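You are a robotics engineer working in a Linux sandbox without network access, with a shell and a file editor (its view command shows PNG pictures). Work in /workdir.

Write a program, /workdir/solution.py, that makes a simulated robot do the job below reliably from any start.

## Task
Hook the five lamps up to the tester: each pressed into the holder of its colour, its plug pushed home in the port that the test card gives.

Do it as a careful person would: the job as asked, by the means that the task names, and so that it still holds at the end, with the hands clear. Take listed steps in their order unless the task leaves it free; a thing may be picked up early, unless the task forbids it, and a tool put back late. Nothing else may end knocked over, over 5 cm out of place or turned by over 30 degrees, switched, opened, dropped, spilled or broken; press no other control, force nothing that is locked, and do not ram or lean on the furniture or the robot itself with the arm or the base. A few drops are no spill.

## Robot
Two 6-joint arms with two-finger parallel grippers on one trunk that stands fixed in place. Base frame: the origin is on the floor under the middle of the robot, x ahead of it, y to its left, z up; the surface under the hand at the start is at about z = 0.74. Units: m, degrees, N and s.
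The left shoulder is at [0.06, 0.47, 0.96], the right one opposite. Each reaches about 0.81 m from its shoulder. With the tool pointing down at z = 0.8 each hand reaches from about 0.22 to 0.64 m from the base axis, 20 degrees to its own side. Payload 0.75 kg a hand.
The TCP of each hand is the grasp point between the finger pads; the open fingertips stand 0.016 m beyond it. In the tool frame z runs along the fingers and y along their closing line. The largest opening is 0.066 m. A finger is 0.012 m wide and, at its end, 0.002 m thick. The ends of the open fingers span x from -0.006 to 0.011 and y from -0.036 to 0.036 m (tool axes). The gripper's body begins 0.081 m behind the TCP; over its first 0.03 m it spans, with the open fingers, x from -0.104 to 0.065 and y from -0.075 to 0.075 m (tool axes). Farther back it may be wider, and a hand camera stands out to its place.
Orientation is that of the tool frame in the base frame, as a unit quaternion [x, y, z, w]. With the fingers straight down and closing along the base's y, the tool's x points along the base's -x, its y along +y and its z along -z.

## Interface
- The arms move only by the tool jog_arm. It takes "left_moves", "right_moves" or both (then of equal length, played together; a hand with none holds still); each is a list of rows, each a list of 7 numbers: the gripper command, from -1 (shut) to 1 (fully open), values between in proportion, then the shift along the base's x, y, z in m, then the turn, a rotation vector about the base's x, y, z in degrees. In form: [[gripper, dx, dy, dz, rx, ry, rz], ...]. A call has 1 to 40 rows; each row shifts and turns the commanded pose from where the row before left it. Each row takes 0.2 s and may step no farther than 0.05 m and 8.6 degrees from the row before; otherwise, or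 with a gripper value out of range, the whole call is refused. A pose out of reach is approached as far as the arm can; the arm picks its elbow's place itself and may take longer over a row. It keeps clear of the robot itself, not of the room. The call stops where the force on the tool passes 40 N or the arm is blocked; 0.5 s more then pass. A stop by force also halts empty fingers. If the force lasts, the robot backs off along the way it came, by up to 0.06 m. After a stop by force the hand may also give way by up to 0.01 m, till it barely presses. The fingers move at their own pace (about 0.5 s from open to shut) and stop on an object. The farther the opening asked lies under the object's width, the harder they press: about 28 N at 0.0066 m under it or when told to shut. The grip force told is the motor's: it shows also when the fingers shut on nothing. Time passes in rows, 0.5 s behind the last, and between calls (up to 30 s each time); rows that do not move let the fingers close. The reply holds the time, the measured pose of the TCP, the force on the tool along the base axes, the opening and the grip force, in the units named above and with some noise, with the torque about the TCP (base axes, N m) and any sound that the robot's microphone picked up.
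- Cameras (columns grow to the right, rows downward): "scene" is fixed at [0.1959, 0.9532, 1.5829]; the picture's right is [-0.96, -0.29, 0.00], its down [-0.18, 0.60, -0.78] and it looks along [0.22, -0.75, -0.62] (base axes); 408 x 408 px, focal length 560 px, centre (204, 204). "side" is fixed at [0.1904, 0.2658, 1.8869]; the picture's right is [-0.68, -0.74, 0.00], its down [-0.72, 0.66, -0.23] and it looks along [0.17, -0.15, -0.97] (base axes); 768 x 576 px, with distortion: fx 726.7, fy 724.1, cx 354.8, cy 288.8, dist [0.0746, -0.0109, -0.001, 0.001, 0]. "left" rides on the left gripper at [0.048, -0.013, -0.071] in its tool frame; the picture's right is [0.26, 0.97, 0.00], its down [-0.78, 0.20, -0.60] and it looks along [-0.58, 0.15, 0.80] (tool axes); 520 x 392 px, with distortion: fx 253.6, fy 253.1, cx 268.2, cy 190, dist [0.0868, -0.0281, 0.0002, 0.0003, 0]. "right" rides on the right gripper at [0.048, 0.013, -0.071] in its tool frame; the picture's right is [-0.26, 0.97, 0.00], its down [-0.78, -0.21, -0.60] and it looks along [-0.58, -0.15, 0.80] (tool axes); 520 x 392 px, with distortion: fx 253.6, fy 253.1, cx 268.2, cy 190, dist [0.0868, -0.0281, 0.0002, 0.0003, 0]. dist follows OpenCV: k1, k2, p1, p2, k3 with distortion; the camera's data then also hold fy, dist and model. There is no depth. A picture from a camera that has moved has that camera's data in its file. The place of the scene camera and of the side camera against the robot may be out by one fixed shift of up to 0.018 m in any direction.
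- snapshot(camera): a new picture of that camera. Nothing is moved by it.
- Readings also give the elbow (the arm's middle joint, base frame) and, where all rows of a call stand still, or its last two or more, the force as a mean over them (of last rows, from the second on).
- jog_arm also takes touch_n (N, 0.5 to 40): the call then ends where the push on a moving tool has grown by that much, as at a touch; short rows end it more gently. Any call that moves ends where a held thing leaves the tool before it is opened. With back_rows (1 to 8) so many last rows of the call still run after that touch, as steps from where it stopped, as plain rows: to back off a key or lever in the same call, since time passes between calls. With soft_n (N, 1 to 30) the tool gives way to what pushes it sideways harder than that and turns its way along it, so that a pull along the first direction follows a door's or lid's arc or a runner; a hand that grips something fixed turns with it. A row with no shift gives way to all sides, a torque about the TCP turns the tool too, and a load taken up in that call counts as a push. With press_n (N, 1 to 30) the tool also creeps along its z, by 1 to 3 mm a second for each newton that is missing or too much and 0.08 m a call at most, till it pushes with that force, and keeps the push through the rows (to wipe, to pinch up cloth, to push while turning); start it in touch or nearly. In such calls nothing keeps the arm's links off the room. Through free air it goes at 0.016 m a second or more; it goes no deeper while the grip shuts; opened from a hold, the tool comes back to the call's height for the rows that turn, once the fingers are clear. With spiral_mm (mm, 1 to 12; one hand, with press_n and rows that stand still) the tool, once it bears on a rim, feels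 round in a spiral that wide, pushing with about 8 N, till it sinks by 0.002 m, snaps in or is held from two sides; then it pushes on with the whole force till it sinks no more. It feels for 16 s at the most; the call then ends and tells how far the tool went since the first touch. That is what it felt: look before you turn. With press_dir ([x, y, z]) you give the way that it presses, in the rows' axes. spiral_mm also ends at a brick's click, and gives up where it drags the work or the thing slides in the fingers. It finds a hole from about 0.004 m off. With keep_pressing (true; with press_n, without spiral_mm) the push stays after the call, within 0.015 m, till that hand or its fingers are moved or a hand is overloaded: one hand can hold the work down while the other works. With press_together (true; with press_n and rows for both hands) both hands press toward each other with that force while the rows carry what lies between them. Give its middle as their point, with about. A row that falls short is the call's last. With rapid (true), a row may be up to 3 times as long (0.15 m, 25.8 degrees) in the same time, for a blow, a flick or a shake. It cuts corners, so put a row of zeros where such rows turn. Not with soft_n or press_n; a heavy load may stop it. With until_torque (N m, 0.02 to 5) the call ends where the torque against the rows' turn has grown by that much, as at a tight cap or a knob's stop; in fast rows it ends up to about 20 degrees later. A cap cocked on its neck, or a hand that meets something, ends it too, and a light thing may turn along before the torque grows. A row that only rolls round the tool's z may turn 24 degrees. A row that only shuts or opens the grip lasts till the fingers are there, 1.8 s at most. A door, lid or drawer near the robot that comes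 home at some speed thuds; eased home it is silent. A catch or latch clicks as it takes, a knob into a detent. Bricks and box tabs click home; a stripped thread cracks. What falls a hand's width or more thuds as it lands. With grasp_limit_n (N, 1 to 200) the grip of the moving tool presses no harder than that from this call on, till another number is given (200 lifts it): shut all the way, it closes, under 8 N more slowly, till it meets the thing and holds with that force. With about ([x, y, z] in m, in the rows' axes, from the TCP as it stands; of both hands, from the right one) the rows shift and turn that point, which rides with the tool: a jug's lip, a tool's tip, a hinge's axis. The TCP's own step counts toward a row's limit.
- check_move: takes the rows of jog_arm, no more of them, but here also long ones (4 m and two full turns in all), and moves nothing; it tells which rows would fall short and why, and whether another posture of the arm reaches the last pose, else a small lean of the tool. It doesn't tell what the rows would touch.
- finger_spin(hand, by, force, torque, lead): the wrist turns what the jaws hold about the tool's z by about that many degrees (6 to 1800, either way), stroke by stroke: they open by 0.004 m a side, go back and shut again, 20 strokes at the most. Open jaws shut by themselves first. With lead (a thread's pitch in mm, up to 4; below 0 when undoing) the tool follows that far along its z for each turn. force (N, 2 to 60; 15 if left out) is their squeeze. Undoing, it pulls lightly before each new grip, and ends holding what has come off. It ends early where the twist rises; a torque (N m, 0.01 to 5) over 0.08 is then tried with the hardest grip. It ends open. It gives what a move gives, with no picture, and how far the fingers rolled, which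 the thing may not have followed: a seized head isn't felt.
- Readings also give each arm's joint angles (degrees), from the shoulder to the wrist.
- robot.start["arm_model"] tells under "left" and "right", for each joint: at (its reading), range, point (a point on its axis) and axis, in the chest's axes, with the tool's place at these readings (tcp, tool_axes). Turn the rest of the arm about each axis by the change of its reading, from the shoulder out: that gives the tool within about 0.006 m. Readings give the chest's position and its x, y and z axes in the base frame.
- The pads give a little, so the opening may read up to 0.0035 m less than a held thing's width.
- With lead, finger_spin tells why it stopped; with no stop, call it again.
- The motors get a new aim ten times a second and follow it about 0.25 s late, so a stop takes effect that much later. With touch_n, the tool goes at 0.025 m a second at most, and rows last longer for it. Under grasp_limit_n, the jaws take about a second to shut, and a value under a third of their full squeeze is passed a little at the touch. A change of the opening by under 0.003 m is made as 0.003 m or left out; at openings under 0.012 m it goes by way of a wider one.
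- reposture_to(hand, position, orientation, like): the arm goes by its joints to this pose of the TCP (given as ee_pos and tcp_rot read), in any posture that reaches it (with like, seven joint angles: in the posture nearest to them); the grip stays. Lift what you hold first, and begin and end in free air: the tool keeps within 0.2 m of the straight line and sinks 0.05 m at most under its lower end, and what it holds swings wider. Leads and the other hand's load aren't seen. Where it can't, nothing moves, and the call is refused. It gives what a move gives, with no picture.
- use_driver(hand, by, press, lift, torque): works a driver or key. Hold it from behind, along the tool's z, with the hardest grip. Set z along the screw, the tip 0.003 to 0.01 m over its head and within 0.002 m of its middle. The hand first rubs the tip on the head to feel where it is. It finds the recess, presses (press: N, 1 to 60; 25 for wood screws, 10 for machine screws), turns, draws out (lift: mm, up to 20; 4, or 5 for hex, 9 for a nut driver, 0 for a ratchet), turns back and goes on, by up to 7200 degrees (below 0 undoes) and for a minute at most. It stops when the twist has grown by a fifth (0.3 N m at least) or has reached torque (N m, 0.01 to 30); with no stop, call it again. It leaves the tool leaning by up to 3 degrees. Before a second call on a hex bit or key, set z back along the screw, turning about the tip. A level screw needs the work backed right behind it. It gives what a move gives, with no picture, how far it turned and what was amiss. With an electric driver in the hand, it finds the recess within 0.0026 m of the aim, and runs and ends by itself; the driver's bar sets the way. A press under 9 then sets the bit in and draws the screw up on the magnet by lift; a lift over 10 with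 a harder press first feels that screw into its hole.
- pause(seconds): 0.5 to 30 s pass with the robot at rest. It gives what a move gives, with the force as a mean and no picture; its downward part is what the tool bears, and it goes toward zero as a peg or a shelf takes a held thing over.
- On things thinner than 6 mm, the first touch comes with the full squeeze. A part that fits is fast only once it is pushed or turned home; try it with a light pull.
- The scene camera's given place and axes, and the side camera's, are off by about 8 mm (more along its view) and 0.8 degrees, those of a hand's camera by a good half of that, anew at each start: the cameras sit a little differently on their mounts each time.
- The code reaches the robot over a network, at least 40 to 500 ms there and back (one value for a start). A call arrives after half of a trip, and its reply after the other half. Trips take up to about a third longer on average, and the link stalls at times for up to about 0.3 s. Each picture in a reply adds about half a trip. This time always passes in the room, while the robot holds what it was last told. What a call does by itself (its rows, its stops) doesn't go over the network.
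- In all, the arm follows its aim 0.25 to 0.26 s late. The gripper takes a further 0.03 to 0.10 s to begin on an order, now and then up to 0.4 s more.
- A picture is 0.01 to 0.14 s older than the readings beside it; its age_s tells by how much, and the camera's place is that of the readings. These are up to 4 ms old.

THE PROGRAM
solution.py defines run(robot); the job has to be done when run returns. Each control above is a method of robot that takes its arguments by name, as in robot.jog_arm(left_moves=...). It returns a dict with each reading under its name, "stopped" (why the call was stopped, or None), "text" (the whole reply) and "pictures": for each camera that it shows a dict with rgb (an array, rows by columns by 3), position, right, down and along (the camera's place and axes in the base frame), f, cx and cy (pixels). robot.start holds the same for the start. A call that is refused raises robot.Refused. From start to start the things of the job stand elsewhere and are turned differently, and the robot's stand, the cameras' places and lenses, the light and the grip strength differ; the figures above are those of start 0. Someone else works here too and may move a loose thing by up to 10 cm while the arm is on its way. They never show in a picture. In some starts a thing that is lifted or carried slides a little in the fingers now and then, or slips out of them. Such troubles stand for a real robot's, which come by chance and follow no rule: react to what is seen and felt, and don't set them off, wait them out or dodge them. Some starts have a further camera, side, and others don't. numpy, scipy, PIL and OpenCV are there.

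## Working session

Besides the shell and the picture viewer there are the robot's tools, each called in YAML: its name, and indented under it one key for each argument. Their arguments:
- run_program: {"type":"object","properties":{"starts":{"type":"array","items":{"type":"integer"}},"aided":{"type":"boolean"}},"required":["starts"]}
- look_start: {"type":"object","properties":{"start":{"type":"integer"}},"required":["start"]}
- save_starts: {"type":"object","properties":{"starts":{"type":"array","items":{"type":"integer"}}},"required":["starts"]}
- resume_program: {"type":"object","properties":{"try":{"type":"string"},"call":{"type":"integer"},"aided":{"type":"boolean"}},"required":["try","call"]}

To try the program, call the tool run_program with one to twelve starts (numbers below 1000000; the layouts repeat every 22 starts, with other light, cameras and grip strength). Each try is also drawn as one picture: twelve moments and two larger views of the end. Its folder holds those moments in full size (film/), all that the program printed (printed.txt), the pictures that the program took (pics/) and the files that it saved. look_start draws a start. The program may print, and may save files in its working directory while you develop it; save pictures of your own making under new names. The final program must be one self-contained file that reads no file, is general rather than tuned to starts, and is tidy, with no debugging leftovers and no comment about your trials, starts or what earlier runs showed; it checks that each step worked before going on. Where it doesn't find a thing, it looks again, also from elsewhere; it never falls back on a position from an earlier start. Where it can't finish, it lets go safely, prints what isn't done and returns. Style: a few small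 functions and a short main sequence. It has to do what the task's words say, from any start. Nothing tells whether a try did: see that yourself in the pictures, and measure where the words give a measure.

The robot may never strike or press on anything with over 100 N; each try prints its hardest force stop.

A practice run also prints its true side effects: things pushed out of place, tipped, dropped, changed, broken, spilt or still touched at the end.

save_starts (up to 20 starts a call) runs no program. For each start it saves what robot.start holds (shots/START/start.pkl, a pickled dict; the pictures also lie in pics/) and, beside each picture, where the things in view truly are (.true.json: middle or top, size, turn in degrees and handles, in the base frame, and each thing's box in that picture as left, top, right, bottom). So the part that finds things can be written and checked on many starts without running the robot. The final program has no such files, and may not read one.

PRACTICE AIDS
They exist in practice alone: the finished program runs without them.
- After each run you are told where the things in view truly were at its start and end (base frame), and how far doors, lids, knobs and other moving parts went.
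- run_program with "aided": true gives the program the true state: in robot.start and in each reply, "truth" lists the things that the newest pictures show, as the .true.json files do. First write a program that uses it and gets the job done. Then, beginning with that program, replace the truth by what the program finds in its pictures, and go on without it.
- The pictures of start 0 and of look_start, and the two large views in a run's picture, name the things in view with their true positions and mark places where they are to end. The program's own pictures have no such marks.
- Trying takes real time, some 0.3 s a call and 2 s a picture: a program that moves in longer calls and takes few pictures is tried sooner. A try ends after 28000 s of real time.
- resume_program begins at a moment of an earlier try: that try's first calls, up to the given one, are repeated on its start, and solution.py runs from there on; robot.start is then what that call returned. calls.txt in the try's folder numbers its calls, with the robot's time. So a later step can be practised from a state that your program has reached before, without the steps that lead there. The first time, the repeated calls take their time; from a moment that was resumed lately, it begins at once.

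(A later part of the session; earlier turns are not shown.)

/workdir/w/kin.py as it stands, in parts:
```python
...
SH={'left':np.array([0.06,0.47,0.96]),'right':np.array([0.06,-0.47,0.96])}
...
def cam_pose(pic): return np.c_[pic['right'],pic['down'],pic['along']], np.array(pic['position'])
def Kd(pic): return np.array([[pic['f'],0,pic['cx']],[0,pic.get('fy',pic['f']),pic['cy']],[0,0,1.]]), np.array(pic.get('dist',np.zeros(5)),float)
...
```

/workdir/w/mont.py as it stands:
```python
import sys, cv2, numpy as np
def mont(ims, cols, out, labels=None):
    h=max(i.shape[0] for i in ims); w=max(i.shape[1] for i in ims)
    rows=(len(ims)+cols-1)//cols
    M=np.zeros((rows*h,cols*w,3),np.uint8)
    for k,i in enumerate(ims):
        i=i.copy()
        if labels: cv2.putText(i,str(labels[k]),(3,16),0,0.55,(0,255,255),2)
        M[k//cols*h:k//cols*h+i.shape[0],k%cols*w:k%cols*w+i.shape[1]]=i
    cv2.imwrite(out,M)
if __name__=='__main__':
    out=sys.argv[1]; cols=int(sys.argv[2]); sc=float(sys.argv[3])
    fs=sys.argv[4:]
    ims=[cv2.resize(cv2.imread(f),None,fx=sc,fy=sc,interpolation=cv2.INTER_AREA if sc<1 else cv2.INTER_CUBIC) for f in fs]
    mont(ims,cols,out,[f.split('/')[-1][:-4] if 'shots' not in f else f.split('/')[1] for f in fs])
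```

View /workdir/w/m2.png

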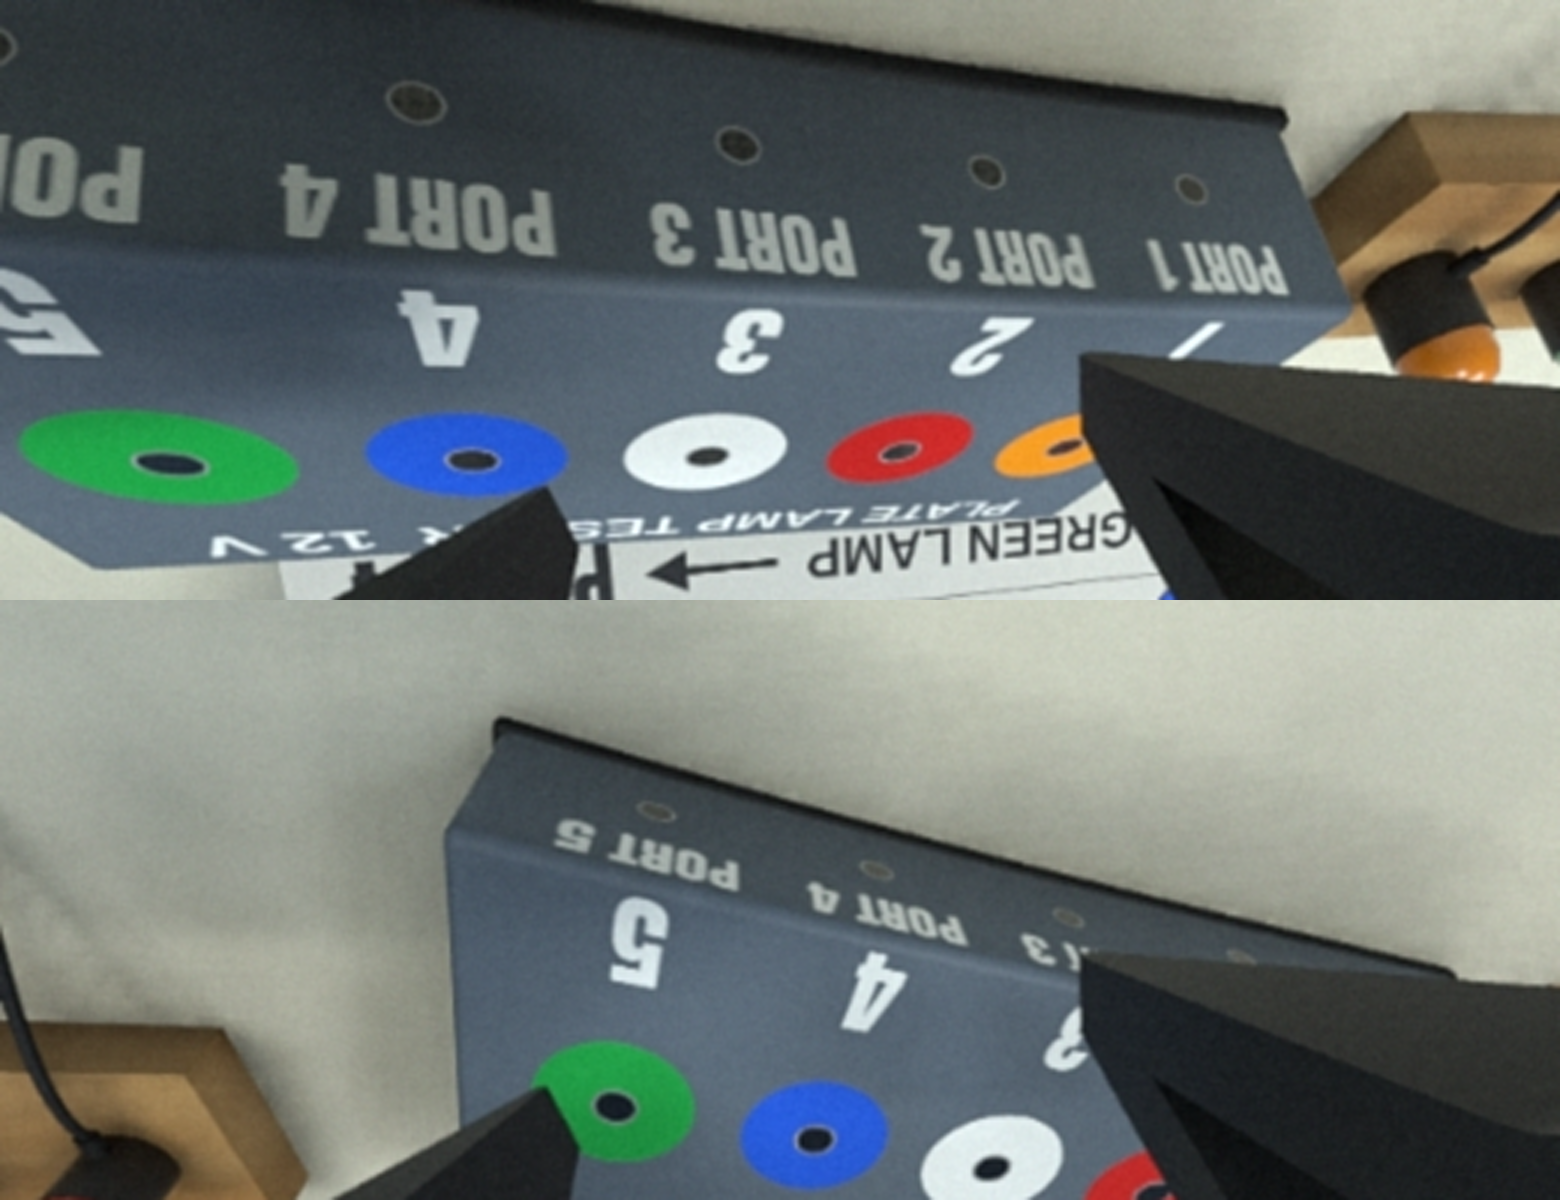

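```bash
cd /workdir; cat > w/t6.py <<'E'
import sys; sys.path.insert(0,'w')
import pickle,cv2,numpy as np
from kin import *
from scipy.optimize import least_squares
np.set_printoptions(precision=4,suppress=True,linewidth=200)
L=pickle.load(open('runs/004_start19/log.pkl','rb'))
obs={3:{'p4':(416,102),'p3':(738,145),'p2':(986,171),'p1':(1191,189),'h5':(169,464),'h4':(472,460),'h3':(707,456),'h2':(899,452),'h1':(1064,447),'fl':(1355,312),'br':(92,570),'bl':(1050,516)},
5:{'p5':(657,212),'p4':(876,270),'p3':(1068,317),'p2':(1241,358),'h5':(615,507),'h4':(815,540),'h3':(991,568),'fr':(443,232)}}
Rt=Ro.from_euler('z',-12,degrees=True).as_matrix(); pt=np.array([0.504,-0.041,0.795])
def P(n,g):
    if n[0]=='p': return [-0.055,(3-int(n[1]))*g[0],g[2]]
    if n[0]=='h': return [g[1],(3-int(n[1]))*g[3],0]
    return [-0.055 if n[0]=='f' else 0.055,0.13 if n[1]=='l' else -0.13,0]
x0=[0.044,0.005,-0.035,0.044]
for i in obs:
    Rc,pc=cam_pose(L[i][2]); x0+=[*Ro.from_matrix(Rc.T@Rt).as_rotvec(),*(Rc.T@(pt-pc))]
def res(x):
    o=[]
    for k,i in enumerate(obs):
        K,D=Kd(L[i][2]); v=x[4+6*k:10+6*k]
        uv=cv2.projectPoints(np.array([P(n,x) for n in obs[i]]),v[:3],v[3:],K,D)[0][:,0]
        o+=list((uv-((np.array(list(obs[i].values()))+.5)/3-.5)).ravel())
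    return np.array(o)
r=least_squares(res,x0); print(r.x[:4],r.fun.round(1)); print(r.x[4:]-x0[4:])
ims=[]
for k,i in enumerate(obs):
    K,D=Kd(L[i][2]); v=r.x[4+6*k:10+6*k]
    a,b=np.meshgrid(np.arange(0.135,-0.135,-0.0002),np.arange(0.06,-0.115,-0.0002))
    X=np.stack([np.maximum(b,-0.055),a,np.minimum(b+0.055,0)],-1)
    uv=cv2.projectPoints(X.reshape(-1,3),v[:3],v[3:],K,D)[0].reshape(*a.shape,2).astype(np.float32)
    ims.append(cv2.remap(L[i][2]['rgb'][...,::-1].copy(),uv,None,cv2.INTER_CUBIC))
cv2.imwrite('w/m2.png',cv2.resize(np.vstack(ims),None,fx=.6,fy=.6,interpolation=cv2.INTER_AREA))
E
python3 w/t6.py
```

```text
[ 0.0485  0.0012 -0.0296  0.0486] [ 0.1 -0.   0.1 -0.2  0.   0.1 -0.5  0.1 -0.1 -0.2 -0.1 -0.2 -0.1 -0.3 -0.2 -0.5 -0.5 -0.5  1.   0.7  0.4  0.8 -0.5  0.1 -0.4  0.1  0.1  0.   0.2  0.1  0.2 -0.2 -0.3  0.4 -0.3 -0.  -0.3 -0.2  0.5
 -0.2]
[-0.0229  0.0133 -0.0152 -0.0008  0.0011  0.0003 -0.0221  0.0228 -0.0283 -0.001  -0.0009  0.0013]
```

View /workdir/w/m2.png

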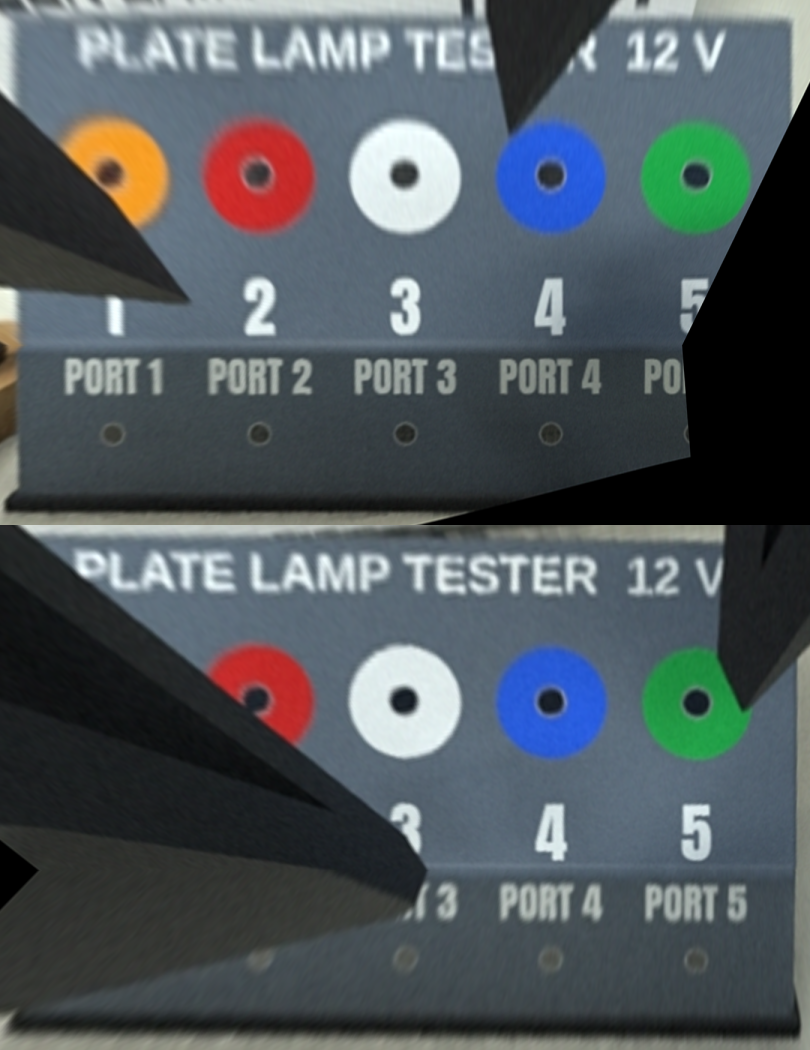

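```bash
cd /workdir; cat > w/fit0.py <<'E'
import numpy as np, cv2
from kin import *
PAINT={'orange':(245,150,35),'red':(200,40,40),'white':(225,232,235),'blue':(40,90,215),'green':(40,160,70)}
CASE=np.array([85,98,118.])
def T(R,p):
    M=np.eye(4); M[:3,:3]=R; M[:3,3]=p; return M
def delta(x): return T(Ro.from_rotvec(x[3:]).as_matrix(),x[:3])
def proj(pic,X):
    x,y=X[...,0]/X[...,2],X[...,1]/X[...,2]; k=pic['dist']; r2=np.minimum(x*x+y*y,2.5); s=1+k[0]*r2+k[1]*r2*r2
    return np.stack([(x*s+2*k[2]*x*y+k[3]*(r2+2*x*x))*pic['f']+pic['cx'],(y*s+k[2]*(r2+2*y*y)+2*k[3]*x*y)*pic['fy']+pic['cy']],-1)
def app(M,X): return X@M[:3,:3].T+M[:3,3]
def samp(im,uv):
    return cv2.remap(im,uv.astype(np.float32),None,cv2.INTER_LINEAR,borderMode=cv2.BORDER_REPLICATE)
def circle(c,r,a,b,n,con):
    t=np.arange(n)*2*np.pi/n; d=np.outer(np.cos(t),a)+np.outer(np.sin(t),b); tg=np.outer(-np.sin(t),a)+np.outer(np.cos(t),b)
    return np.c_[c+r*d,tg,d,np.tile(con,(n,1))]
def line(a,b,out,n,con):
    a,b=np.array(a),np.array(b); t=(np.arange(n)+.5)/n
    return np.c_[a+np.outer(t,b-a),np.tile(np.r_[(b-a)/np.linalg.norm(b-a),out,con],(n,1))]
X,Y,Z=np.eye(3)
G=dict(pitch=0.0485,hx=0.001,rd=0.0186,rh=0.0043,bx=-0.058,bz=-0.055,back=0.0545,side=0.1295)
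def tester(g=G):
    E=[]
    for k,c in enumerate(PAINT):
        p=np.array([g['hx'],(2-k)*g['pitch'],0])
        E+=[circle(p,g['rd'],X,Y,32,PAINT[c]-CASE),circle(p,g['rh'],X,Y,12,[-100,-100,-100])]
    dk=[-100]*3
    E+=[line([g['bx'],-.125,g['bz']],[g['bx'],.125,g['bz']],[-1,0,-1],60,dk),line([g['back'],-.125,0],[g['back'],.125,0],[1,0,1],40,dk)]
    for s in (-1,1): E+=[line([-.05,s*g['side'],0],[.05,s*g['side'],0],[0,s,0],15,dk)]
    return np.vstack(E)
def frame(pic,M,E):
    P=app(M,E[:,:3]); u=proj(pic,P)
    t=proj(pic,app(M,E[:,:3]+1e-4*E[:,3:6]))-u; o=proj(pic,app(M,E[:,:3]+1e-4*E[:,6:9]))-u
    n=np.c_[t[:,1],-t[:,0]]/np.linalg.norm(t,axis=1)[:,None]; n*=np.sign((n*o).sum(1))[:,None]
    ok=(P[:,2]>0.02)&(u[:,0]>2)&(u[:,0]<517)&(u[:,1]>2)&(u[:,1]<389)
    return u,n,ok
def search(im,u,n,con,L,free=None):
    s=np.arange(-L-1,L+1.01,.5); uv=u[:,None]+s[:,None]*n[:,None]
    v=(samp(im,uv)*(con/np.linalg.norm(con,axis=1)[:,None])[:,None]).sum(2)
    g=v[:,:-2]-v[:,2:]
    if free is not None: g*=samp(free,uv)[:,1:-1]
    s=s[1:-1]
    pk=(g[:,1:-1]>=g[:,:-2])&(g[:,1:-1]>g[:,2:])
    sc=np.where(pk,np.minimum(g[:,1:-1],40)*np.exp(-.5*(s[1:-1]/L)**2),0); i=sc.argmax(1)+1; k=np.arange(len(u))
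    a,b,c=g[k,i-1],g[k,i],g[k,i+1]
    return s[i]+.25*(a-c)/np.minimum(a-2*b+c,-1e-6), np.where(sc.max(1)>0,b,0)
def fit(pic,M0,E,sig,free=None,Ls=(10,7,5,3,2,2)):
    im=cv2.GaussianBlur(pic['rgb'].astype(np.float32),(0,0),.7)
    u,n,ok=frame(pic,M0,E)
    d=np.stack(np.meshgrid(np.arange(-36,37,2),np.arange(-36,37,2)),-1).reshape(-1,2)
    con=E[ok,9:]/np.linalg.norm(E[ok,9:],axis=1)[:,None]; uv=u[ok][:,None]+d
    g=((samp(im,uv-2*n[ok][:,None])-samp(im,uv+2*n[ok][:,None]))*con[:,None]).sum(2)
    if free is not None: g*=samp(free,uv)
    sh=d[np.clip(g,-20,60).sum(0).argmax()]
    x=np.zeros(6); first=True
    for L in Ls:
        u,n,ok=frame(pic,M0@delta(x),E)
        if first: u=u+sh; first=False
        off,st=search(im,u,n,E[:,9:],L,free); ok&=st>6; tg=u+off[:,None]*n
        w0=np.minimum(st/25,1)*ok
        for it in range(4):
            f=lambda x:((proj(pic,app(M0@delta(x),E[:,:3]))-tg)*n).sum(1)
            r=f(x); J=np.stack([(f(x+e*1e-5)-r)/1e-5 for e in np.eye(6)],1)
            w=w0/(1+((r if it else off)/(L/5))**2)
            x=x-np.linalg.solve(J.T@(J*w[:,None])+np.diag(1/sig**2),J.T@(w*r)+x/sig**2)
    r=f(x)
    return M0@delta(x),tg,n,ok&(abs(r)<1),r
E
cat > w/t7.py <<'E'
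import sys; sys.path.insert(0,'w')
import pickle
from fit0 import *
from mont import mont
from scipy.optimize import least_squares
np.set_printoptions(precision=2,suppress=True,linewidth=200)
W=T(Ro.from_euler('z',-12,degrees=True).as_matrix(),[0.504,-0.041,0.795])
out={}
for s in [19,41]:
  L=pickle.load(open(f'runs/004_start{s}/log.pkl','rb'))
  E=tester(); ims=[]
  for h in SH:
    st=np.stack([l[2]['rgb'].max(2) for l in L[:68] if l[0]==h]); free=cv2.erode((np.percentile(st,90,axis=0)>110).astype(np.float32),np.ones((7,7)))
    for i,(c,r,pic,cmd,_) in enumerate(L[:68]):
        if c!=h: continue
        C=T(*cam_pose(pic)); M0=np.linalg.inv(C)@W
        M,tg,n,good,res=fit(pic,M0,E,np.array([.02]*3+[.1]*3),free)
        out[s,i]=(M,tg,n,good,pic,r,c)
        im=pic['rgb'][...,::-1].copy()
        for p,g in zip(frame(pic,M,E)[0],good): cv2.circle(im,tuple(np.clip(p,-99,999).astype(int).tolist()),1,(0,255,0) if g else (0,0,255),-1)
        ims.append(im)
  mont([cv2.resize(i,None,fx=.6,fy=.6,interpolation=cv2.INTER_AREA) for i in ims[::4]],5,f'w/m{s}.png')
keys=[k for k in out if out[k][3].sum()>130]; print(len(keys),len(out))
names=['pitch','hx','rd','rh','bx','side']
g=dict(G)
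def rr(v,ret=False):
    g.update(zip(names,v)); E=tester(g); o=[]
    for k in keys:
        M,tg,n,good,pic=out[k][:5]
        f=lambda x:((proj(pic,app(M@delta(x),E[good,:3]))-tg[good])*n[good]).sum(1)
        r=f(np.zeros(6)); J=np.stack([(f(e*1e-5)-r)/1e-5 for e in np.eye(6)],1); o.append(r-J@np.linalg.lstsq(J,r,rcond=None)[0])
    return np.concatenate(o)
r=least_squares(rr,[G[n] for n in names],x_scale=1e-3); print(dict(zip(names,r.x.round(5))),r.fun.std())
pickle.dump(out,open('w/fits.pkl','wb'))
for k in keys:
    M,tg,n,good,pic,r,h=out[k]; C=T(*cam_pose(pic)); Ct=W@np.linalg.inv(M)
    Rt=Ro.from_quat(r[h+'_tcp_rot']).as_matrix(); p=np.array(r[h+'_ee_pos']); D=Ct@np.linalg.inv(C)
    w=np.degrees(Ro.from_matrix(D[:3,:3]).as_rotvec())
    if k[1]%34<17: print(k,h[0],good.sum(),'rot base',w,'tool',Rt.T@w,'tcp base',(app(D,p)-p)*1000,'tool',Rt.T@(app(D,p)-p)*1000)
E
python3 w/t7.py
```

```text
126 136
{'pitch': np.float64(0.04882), 'hx': np.float64(0.00051), 'rd': np.float64(0.01843), 'rh': np.float64(0.00414), 'bx': np.float64(-0.05718), 'side': np.float64(0.13024)} 0.2844229966418396
(19, 34) l 236 rot base [-0.31 -0.94  0.32] tool [-0.69 -0.78 -0.08] tcp base [ 5.98 -9.92 -1.58] tool [-10.32  -0.31   5.47]
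(19, 35) l 234 rot base [-0.3  -0.91  0.32] tool [-0.67 -0.75 -0.08] tcp base [ 6.2  -9.73 -1.37] tool [-10.37  -0.03   5.24]
(19, 36) l 234 rot base [-0.29 -0.94  0.35] tool [-0.71 -0.75 -0.09] tcp base [  6.2  -10.01  -1.44] tool [-10.56  -0.14   5.41]
(19, 38) l 175 rot base [-0.21  0.27  0.32] tool [ 0.26  0.16 -0.35] tcp base [11.87 -1.59 -4.29] tool [-11.13   3.18   5.28]
(19, 39) l 251 rot base [-0.87 -1.11  0.14] tool [-0.12 -1.41 -0.09] tcp base [ 6.34 -7.78 -1.75] tool [-8.57 -1.65  5.26]
(19, 40) l 232 rot base [-1.93 -1.32 -1.46] tool [ 2.23 -1.61 -0.17] tcp base [ 8.04 -3.94  2.04] tool [-7.56 -2.66  4.49]
(19, 41) l 229 rot base [-1.9  -1.37 -1.4 ] tool [ 2.17 -1.64 -0.18] tcp base [ 8.11 -3.81  2.11] tool [-7.63 -2.6   4.45]
(19, 42) l 228 rot base [-1.94 -1.3  -1.46] tool [ 2.25 -1.58 -0.17] tcp base [ 7.93 -3.58  1.93] tool [-7.35 -2.39  4.44]
(19, 43) l 217 rot base [-0.94 -0.84 -0.28] tool [ 0.19 -1.26  0.23] tcp base [ 6.61 -9.66  0.98] tool [-10.52  -1.98   4.83]
(19, 44) l 237 rot base [-1.03 -0.94 -0.32] tool [ 0.3  -1.38  0.21] tcp base [ 6.48 -8.49  0.76] tool [-9.63 -2.27  4.12]
(19, 46) l 234 rot base [-0.11 -0.66  0.9 ] tool [-0.33 -0.64 -0.86] tcp base [ 8.16 -5.3  -2.46] tool [-9.43 -0.34  3.42]
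(19, 47) l 228 rot base [-0.1  -0.46  0.89] tool [-0.23 -0.45 -0.87] tcp base [ 8.79 -5.45 -2.04] tool [-10.09  -0.15   3.06]
(19, 48) l 235 rot base [-0.1  -0.67  0.9 ] tool [-0.35 -0.64 -0.87] tcp base [ 8.2  -5.44 -2.61] tool [-9.52 -0.44  3.6 ]
(19, 49) l 255 rot base [-1.8  -1.69 -0.4 ] tool [ 1.62 -1.62 -1.  ] tcp base [ 5.37 -3.1   2.35] tool [-5.47 -3.28  1.81]
(19, 50) l 172 rot base [-1.32 -2.29 -0.17] tool [ 1.26 -2.28 -0.47] tcp base [ 9.59  0.48 -2.41] tool [-7.55  0.38  6.39]
(19, 0) r 207 rot base [1.36 0.33 0.41] tool [-1.29 -0.25  0.63] tcp base [-4.21 -0.37  0.88] tool [ 2.34  1.34 -3.37]
(19, 1) r 204 rot base [1.34 0.31 0.43] tool [-1.29 -0.26  0.6 ] tcp base [-4.31 -0.3   0.9 ] tool [ 2.38  1.47 -3.42]
(19, 2) r 202 rot base [1.45 0.31 0.58] tool [-1.46 -0.31  0.56] tcp base [-3.94 -0.9   0.98] tool [ 2.25  0.77 -3.41]
(19, 3) r 227 rot base [1.28 0.1  0.1 ] tool [-1.05 -0.29  0.69] tcp base [-2.35 -0.25  0.03] tool [ 1.81  0.47 -1.44]
(19, 4) r 171 rot base [ 0.44  1.38 -1.32] tool [-0.54  0.72  1.74] tcp base [-2.47  3.89  5.21] tool [-2.93  4.61 -4.3 ]
(19, 5) r 199 rot base [ 0.82  1.38 -1.09] tool [-1.02  1.02  1.29] tcp base [-2.24  0.75  4.92] tool [ 1.    1.46 -5.17]
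(19, 6) r 286 rot base [ 0.52  1.82 -1.31] tool [-0.83  1.07  1.86] tcp base [-0.36  1.43  8.4 ] tool [-4.19  1.44 -7.29]
(19, 7) r 283 rot base [ 0.44  1.78 -1.36] tool [-0.73  1.08  1.87] tcp base [-0.77  1.57  8.59] tool [-4.03  1.82 -7.57]
(19, 8) r 285 rot base [ 0.52  1.83 -1.32] tool [-0.84  1.07  1.87] tcp base [-0.38  1.52  8.34] tool [-4.17  1.49 -7.24]
(19, 9) r 225 rot base [ 0.59  1.87 -1.08] tool [-1.73  0.61  1.29] tcp base [-0.69  1.79  3.53] tool [-1.41  1.68 -3.36]
(19, 10) r 189 rot base [ 1.45  0.15 -0.36] tool [-0.8  -0.67  1.07] tcp base [ 0.82 -0.48  0.55] tool [-0.67 -0.85 -0.18]
(19, 11) r 218 rot base [ 1.76  0.12 -0.3 ] tool [-1.39 -0.59  0.97] tcp base [ 1.18 -1.23 -1.01] tool [-0.11 -1.61  1.15]
(19, 12) r 197 rot base [ 0.73  0.77 -1.11] tool [-0.2   0.18  1.52] tcp base [-4.12  3.37  2.98] tool [-0.68  5.17 -3.17]
(19, 13) r 197 rot base [ 0.7   0.77 -1.17] tool [-0.15  0.2   1.55] tcp base [-3.91  3.47  3.  ] tool [-0.87  5.12 -3.04]
(19, 14) r 194 rot base [ 0.68  0.81 -1.21] tool [-0.12  0.24  1.58] tcp base [-4.18  3.72  3.34] tool [-1.    5.5  -3.36]
(19, 15) r 132 rot base [ 1.5   1.49 -0.6 ] tool [-1.05  1.57  1.12] tcp base [ 2.95 -0.81  0.53] tool [-2.94 -0.66  0.76]
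(19, 16) r 212 rot base [ 1.31  1.94 -0.85] tool [-1.91  0.83  1.37] tcp base [ 3.24 -0.59  2.62] tool [-2.9  -2.29 -2.02]
(41, 34) l 228 rot base [ 0.24 -1.39  0.56] tool [-1.4  -0.57 -0.07] tcp base [-7.17 -2.93 13.57] tool [ -3.27  -7.87 -13.09]
(41, 35) l 234 rot base [ 0.1  -1.41  0.51] tool [-1.33 -0.69 -0.05] tcp base [-6.95 -2.9  13.31] tool [ -3.23  -7.66 -12.83]
(41, 36) l 230 rot base [ 0.14 -1.4   0.55] tool [-1.36 -0.65 -0.07] tcp base [-7.   -2.98 13.38] tool [ -3.35  -7.75 -12.87]
(41, 37) l 156 rot base [-1.17 -1.45 -0.83] tool [ 1.11 -1.7   0.07] tcp base [-9.53 -7.52 10.76] tool [ -2.22  -9.65 -12.85]
(41, 38) l 170 rot base [0.31 0.16 0.21] tool [-0.24  0.27 -0.19] tcp base [ 1.36 -4.15 14.01] tool [ -4.17  -3.43 -13.65]
(41, 39) l 242 rot base [-0.11 -1.45  0.53] tool [-1.   -1.17 -0.17] tcp base [-8.75 -4.95 12.9 ] tool [ -1.49  -9.63 -13.13]
(41, 40) l 244 rot base [-1.39 -1.29 -1.14] tool [ 1.63 -1.49 -0.03] tcp base [-10.56  -6.95  10.13] tool [ -0.43  -8.28 -13.92]
(41, 41) l 235 rot base [-1.4  -1.29 -1.14] tool [ 1.64 -1.5  -0.04] tcp base [-10.51  -6.91  10.18] tool [ -0.49  -8.19 -13.94]
(41, 42) l 236 rot base [-1.41 -1.26 -1.15] tool [ 1.66 -1.47 -0.04] tcp base [-10.38  -7.1   10.21] tool [ -0.63  -8.39 -13.84]
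(41, 43) l 218 rot base [-0.3  -1.31  0.04] tool [-0.65 -1.12  0.34] tcp base [-9.6  -4.16 13.28] tool [ -3.23  -9.98 -13.26]
(41, 44) l 235 rot base [-0.32 -1.22 -0.01] tool [-0.49 -1.13  0.26] tcp base [-9.7  -4.04 14.35] tool [ -2.46  -9.34 -14.93]
(41, 46) l 229 rot base [ 0.38 -0.96  1.01] tool [-0.92 -0.63 -0.92] tcp base [-2.92 -6.8  15.25] tool [ -2.53  -7.41 -15.03]
(41, 47) l 235 rot base [ 0.35 -0.92  1.05] tool [-0.87 -0.61 -0.96] tcp base [-2.38 -6.78 14.9 ] tool [ -2.92  -7.12 -14.64]
(41, 48) l 229 rot base [ 0.42 -1.13  1.18] tool [-1.06 -0.76 -1.07] tcp base [-3.39 -7.13 14.43] tool [ -2.26  -7.95 -14.22]
(41, 49) l 258 rot base [-1.16 -1.73  0.08] tool [ 0.83 -1.67 -0.91] tcp base [-12.2  -10.73  10.58] tool [  1.98 -10.06 -16.45]
(41, 50) l 193 rot base [-0.77 -2.31 -0.12] tool [ 0.75 -2.31 -0.26] tcp base [-5.41 -5.56 10.38] tool [  0.29  -5.42 -11.77]
(41, 0) r 223 rot base [ 0.59  0.74 -0.66] tool [-0.18  0.45  1.05] tcp base [-10.1    0.34   3.75] tool [ 4.18  4.35 -8.94]
(41, 1) r 223 rot base [ 0.5   0.63 -0.71] tool [-0.06  0.38  1.  ] tcp base [-9.94  0.61  3.26] tool [ 4.33  4.55 -8.4 ]
(41, 2) r 208 rot base [0.93 0.49 0.25] tool [-0.94  0.08  0.53] tcp base [-9.42 -2.41  2.48] tool [ 5.35  1.56 -8.35]
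(41, 3) r 227 rot base [ 0.79  0.39 -0.22] tool [-0.57  0.14  0.7 ] tcp base [-7.81 -0.93  2.45] tool [ 4.64  1.42 -6.66]
(41, 4) r 194 rot base [ 0.49  0.08 -0.94] tool [ 0.03 -0.28  1.03] tcp base [-5.33 -0.52  3.6 ] tool [ 2.34  3.21 -5.08]
(41, 5) r 167 rot base [ 1.41  2.85 -0.85] tool [-2.12  2.2   1.22] tcp base [-2.04 -1.55  7.87] tool [ 1.1  -0.77 -8.16]
(41, 6) r 287 rot base [-0.13  1.7  -1.52] tool [-0.21  1.38  1.81] tcp base [-4.7  -0.88 11.54] tool [ -1.2    2.43 -12.2 ]
(41, 7) r 283 rot base [-0.08  1.77 -1.51] tool [-0.3   1.4   1.84] tcp base [-4.81 -1.26 11.93] tool [ -1.05   2.23 -12.69]
(41, 8) r 286 rot base [-0.12  1.82 -1.56] tool [-0.29  1.47  1.87] tcp base [-4.63 -0.98 12.08] tool [ -1.35   2.33 -12.69]
(41, 9) r 220 rot base [ 0.33  2.   -0.99] tool [-1.7   0.89  1.19] tcp base [-2.29 -1.09  7.71] tool [ 1.44  1.33 -7.88]
(41, 10) r 202 rot base [ 0.62  0.45 -1.05] tool [0.05 0.03 1.3 ] tcp base [-4.94 -2.38  4.28] tool [ 1.65  0.79 -6.71]
(41, 11) r 231 rot base [ 0.91  0.42 -0.75] tool [-0.6   0.01  1.1 ] tcp base [-3.88 -2.    3.31] tool [ 2.56 -0.24 -4.83]
(41, 12) r 205 rot base [ 0.08  0.89 -1.79] tool [0.56 0.67 1.8 ] tcp base [-8.07  1.79  5.39] tool [ 1.23  6.27 -7.52]
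(41, 13) r 204 rot base [ 0.11  0.91 -1.59] tool [0.42 0.66 1.66] tcp base [-8.54  1.17  5.9 ] tool [ 1.52  6.06 -8.37]
(41, 14) r 207 rot base [ 0.08  0.87 -1.7 ] tool [0.53 0.64 1.72] tcp base [-8.19  1.51  5.51] tool [ 1.34  6.11 -7.78]
(41, 15) r 160 rot base [ 0.94  1.64 -0.91] tool [-0.41  1.7   1.17] tcp base [-2.05  0.54  3.79] tool [ 0.34  0.4  -4.31]
(41, 16) r 208 rot base [ 0.66  1.9  -0.95] tool [-1.37  1.17  1.31] tcp base [-0.61 -2.2   6.76] tool [ 0.15 -1.39 -6.99]
```

View /workdir/w/m41.png

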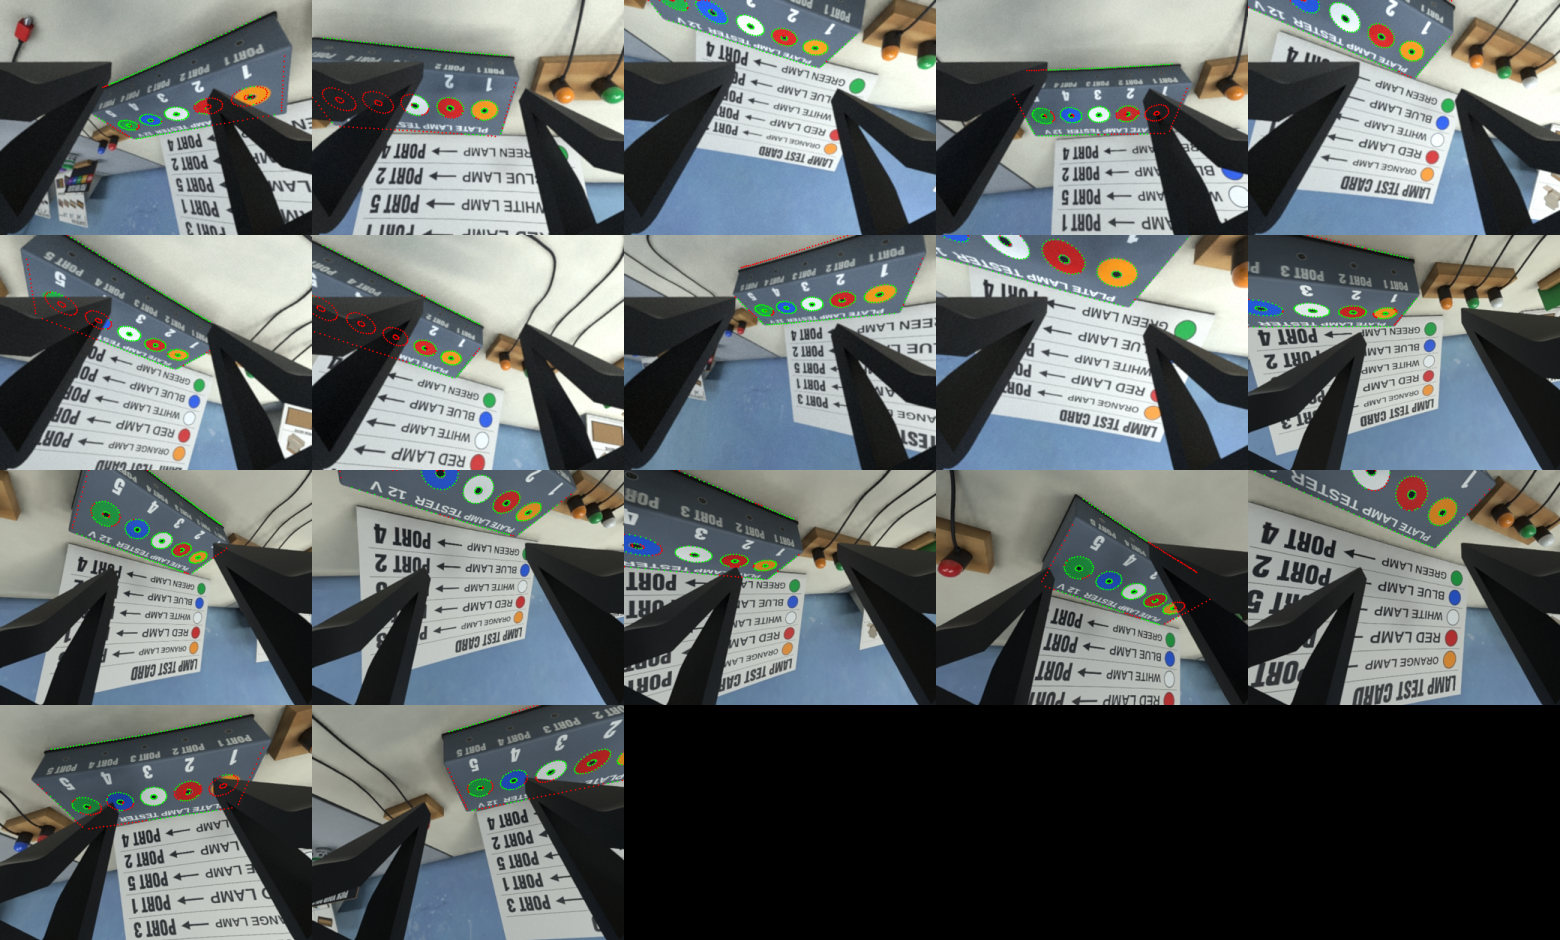

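```bash
cd /workdir; cat > w/t5.py <<'E'
import sys; sys.path.insert(0,'w')
import pickle,cv2,numpy as np
from mont import mont
L=pickle.load(open('runs/004_start19/log.pkl','rb'))
print([(l[1][l[0]+'_opening']) for l in L[68:]])
g=lambda im:(255*(im/255.)**.55).astype(np.uint8)
ims=[cv2.resize(g(L[i][2]['rgb'][:,:,::-1]),None,fx=1.5,fy=1.5,interpolation=cv2.INTER_CUBIC) for i in [76,78,80,81]]
mont(ims,2,'w/m2.png')
E
python3 w/t5.py
```

```text
[0.066, 0.0529, 0.04, 0.026, 0.0209, 0.012, 0.0, 0.0655, 0.066, 0.0529, 0.04, 0.026, 0.0209, 0.012, 0.0, 0.066]
```

View /workdir/w/m2.png

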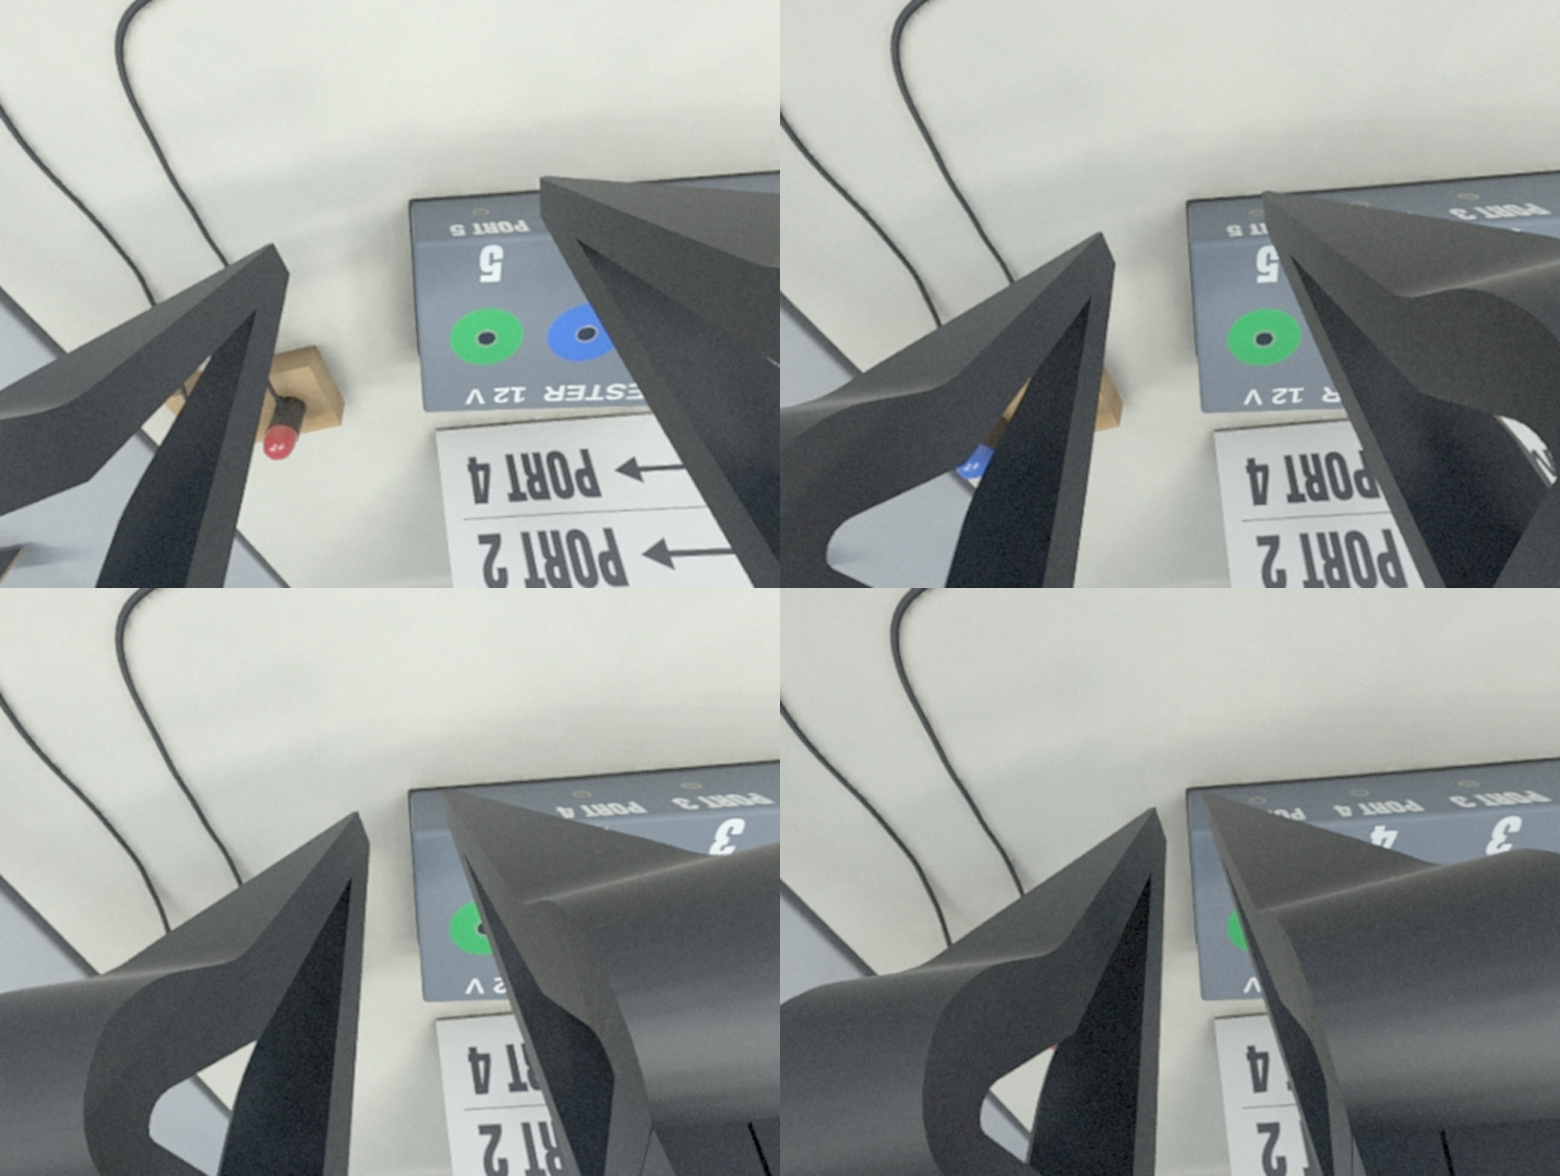

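```bash
cd /workdir; cat > w/t8.py <<'E'
import sys; sys.path.insert(0,'w')
import pickle
from fit0 import *
from mont import mont
from scipy.optimize import least_squares
np.set_printoptions(precision=2,suppress=True,linewidth=200)
def mount(h):
    s=1 if h=='right' else -1
    z=np.array([-0.5771,-0.153*s,0.8022]); x=np.array([-0.2562*s,0.9666,0]); z/=np.linalg.norm(z); x-=z*(x@z); x/=np.linalg.norm(x)
    return T(np.c_[x,np.cross(z,x),z],[0.048,0.0128*s,-0.0706])
L=pickle.load(open('runs/004_start19/log.pkl','rb')); pic=L[76][2]
ob=[(.066,-1,(272,243),(289,273),(0,390),(223,587)),(.066,1,(540,178),(541,217),(680,183),(757,587)),(.04,-1,(321,233),(335,265),(80,372),(293,587)),(.04,1,(484,192),(487,227),(780,240),(652,587)),(.0209,-1,(357,224),(369,255),(100,385),(338,588))]
def pts(g,o,s):
    A=g[0:3];B=g[3:6];C=A+[g[6],g[7],-0.03];D=B+[g[8],g[9],-0.05]
    return (np.array([A,B,C,D])+[0,o/2,0])*[1,s,1]
def res(x):
    M=np.linalg.inv(T(np.eye(3),x[10:13])@mount('right')); o=[]
    for op,s,*uv in ob:
        uv=(np.array(uv)+.5)/1.5-.5; P=pts(x,op,s); u=proj(pic,app(M,P)); o+=list((u[:2]-uv[:2]).ravel())
        for a,b in((0,2),(1,3)):
            l=proj(pic,app(M,P[a]+np.linspace(0,2,400)[:,None]*(P[b]-P[a]))); i=np.linalg.norm(l-uv[b],axis=1).argmin(); i=min(i,398); t=l[i+1]-l[i]
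            o.append((t[0]*(uv[b]-l[i])[1]-t[1]*(uv[b]-l[i])[0])/np.linalg.norm(t))
    return np.r_[o,x[10:13]*300]
r=least_squares(res,[.006,0,.016,-.006,0,.016,0.005,.02,-.005,0,0,0,0],x_scale=1e-3); print(r.x*1000,r.fun)
g=r.x[:10]
def fingers(g,o):
    E=[]
    for s in(-1,1):
        A,B,C,D=pts(g,o,s); dk=[-1,-1,-1.]
        E+=[line(A,B,[0,-s,1],8,dk),line(A,C,[1,0,0],25,dk),line(B,D,[-1,-s,0],25,dk)]
    return np.vstack(E)
V=[]
for s in range(40):
    d=pickle.load(open(f'shots/{s}/start.pkl','rb'))
    for h in SH: V.append(((s,h),d['pictures'][h],.066))
for s in(19,41):
    for c,r,p,_,_ in pickle.load(open(f'runs/004_start{s}/log.pkl','rb'))[68:]:
        if r[c+'_opening']>0.025: V.append(((s,c),p,r[c+'_opening']))
keys=sorted({v[0] for v in V})
for rnd in range(3):
    O=[];ims=[]
    for k,p,o in V:
        M,tg,n,good,res_=fit(p,np.linalg.inv(mount(k[1])),fingers(g,o),np.array([.006]*3+[.004]*3))
        O.append((M,tg,n,good))
        im=p['rgb'][...,::-1].copy()
        for q,gd in zip(frame(p,M,fingers(g,o))[0],good): cv2.circle(im,tuple(np.clip(q,-99,999).astype(int).tolist()),1,(0,255,0) if gd else (0,0,255),-1)
        ims.append(im)
    def rr(g,ret=False):
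        out=[];X=[]
        for k in keys:
            I=[i for i,v in enumerate(V) if v[0]==k and O[i][3].sum()>60]
            if not I: continue
            Es=[fingers(g,V[i][2])[O[i][3],:3] for i in I]; m=mount(k[1])
            def f(x):
                M=np.linalg.inv(T(Ro.from_rotvec(x[3:]).as_matrix()@m[:3,:3],m[:3,3]+x[:3]))
                return np.r_[np.concatenate([((proj(V[i][1],app(M,e))-O[i][1][O[i][3]])*O[i][2][O[i][3]]).sum(1) for i,e in zip(I,Es)])/.5,x[:3]/.003,x[3:]/.005]
            x=np.zeros(6)
            for it in range(2):
                r=f(x);J=np.stack([(f(x+e*1e-5)-r)/1e-5 for e in np.eye(6)],1); x=x-np.linalg.lstsq(J,r,rcond=None)[0]
            out.append(f(x)); X.append((k,x))
        return X if ret else np.concatenate(out)
    r=least_squares(rr,g,x_scale=1e-3,max_nfev=4); g=r.x; print(g*1000,r.fun.std()*.5,np.sort([o[3].sum() for o in O])[::8])
Xs=rr(g,True); A=np.array([x for k,x in Xs])*[1e3,1e3,1e3,57.3,57.3,57.3]; print(len(A),A.mean(0),A.std(0),abs(A).max(0))
for k,x in Xs:
    if k[0] in(19,41): print(k,x*[1e3,1e3,1e3,57.3,57.3,57.3])
pickle.dump(dict(Xs),open('w/mounts.pkl','wb'))
mont([cv2.resize(i,None,fx=.7,fy=.7,interpolation=cv2.INTER_AREA) for i in ims[1::9]],4,'w/m2.png')
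E
time python3 w/t8.py
```

```text
[  7.41   0.99  16.4   -2.05   0.51  15.4    6.6   12.63 -20.46   6.37   0.    -1.05  -0.  ] [ 0.6  -0.07  0.34  0.31 -1.17  0.39 -0.04 -0.24 -0.25 -0.62 -2.96  0.41 -0.79 -0.77 -0.37 -1.07 -0.01 -1.83 -0.41 -0.05 -0.02  1.03  0.83  0.45 -1.23 -0.39 -0.49  0.5   0.61  2.54  0.   -0.31 -0.  ]
[ 11.07   0.68  14.16   1.18   0.27  13.31   6.03  13.49 -18.99   5.55] 0.45394789971539895 [ 52  72  76  79  88  94  97  99 101 103 105 109 113]
[ 11.77   0.31  12.45   1.92  -0.11  11.57   5.93  13.57 -18.52   5.23] 0.40336782241801483 [ 51  72  79  83  91  96 103 105 108 110 111 113 115]
[ 11.83  -0.06  11.67   1.96  -0.37  11.08   5.82  13.91 -18.87   5.42] 0.6841734266926216 [ 51  72  76  80  92  98 103 106 109 110 112 113 115]
82 [ 1.58  0.99 -1.72 -0.04 -0.02 -0.  ] [3.76 3.01 4.04 0.32 0.24 0.44] [10.08  8.88 11.96  0.67  0.69  1.06]
(19, 'left') [-6.98  7.19  8.46  0.28 -0.15 -0.39]
(19, 'right') [ 2.65 -1.33 -2.47 -0.07  0.01  0.07]
(41, 'left') [-2.65  1.78 -1.14 -0.53 -0.01 -0.06]
(41, 'right') [ 4.42 -1.32 -7.05 -0.09  0.69 -0.29]
real	0m19.365s
user	0m20.264s
sys	0m0.558s
```

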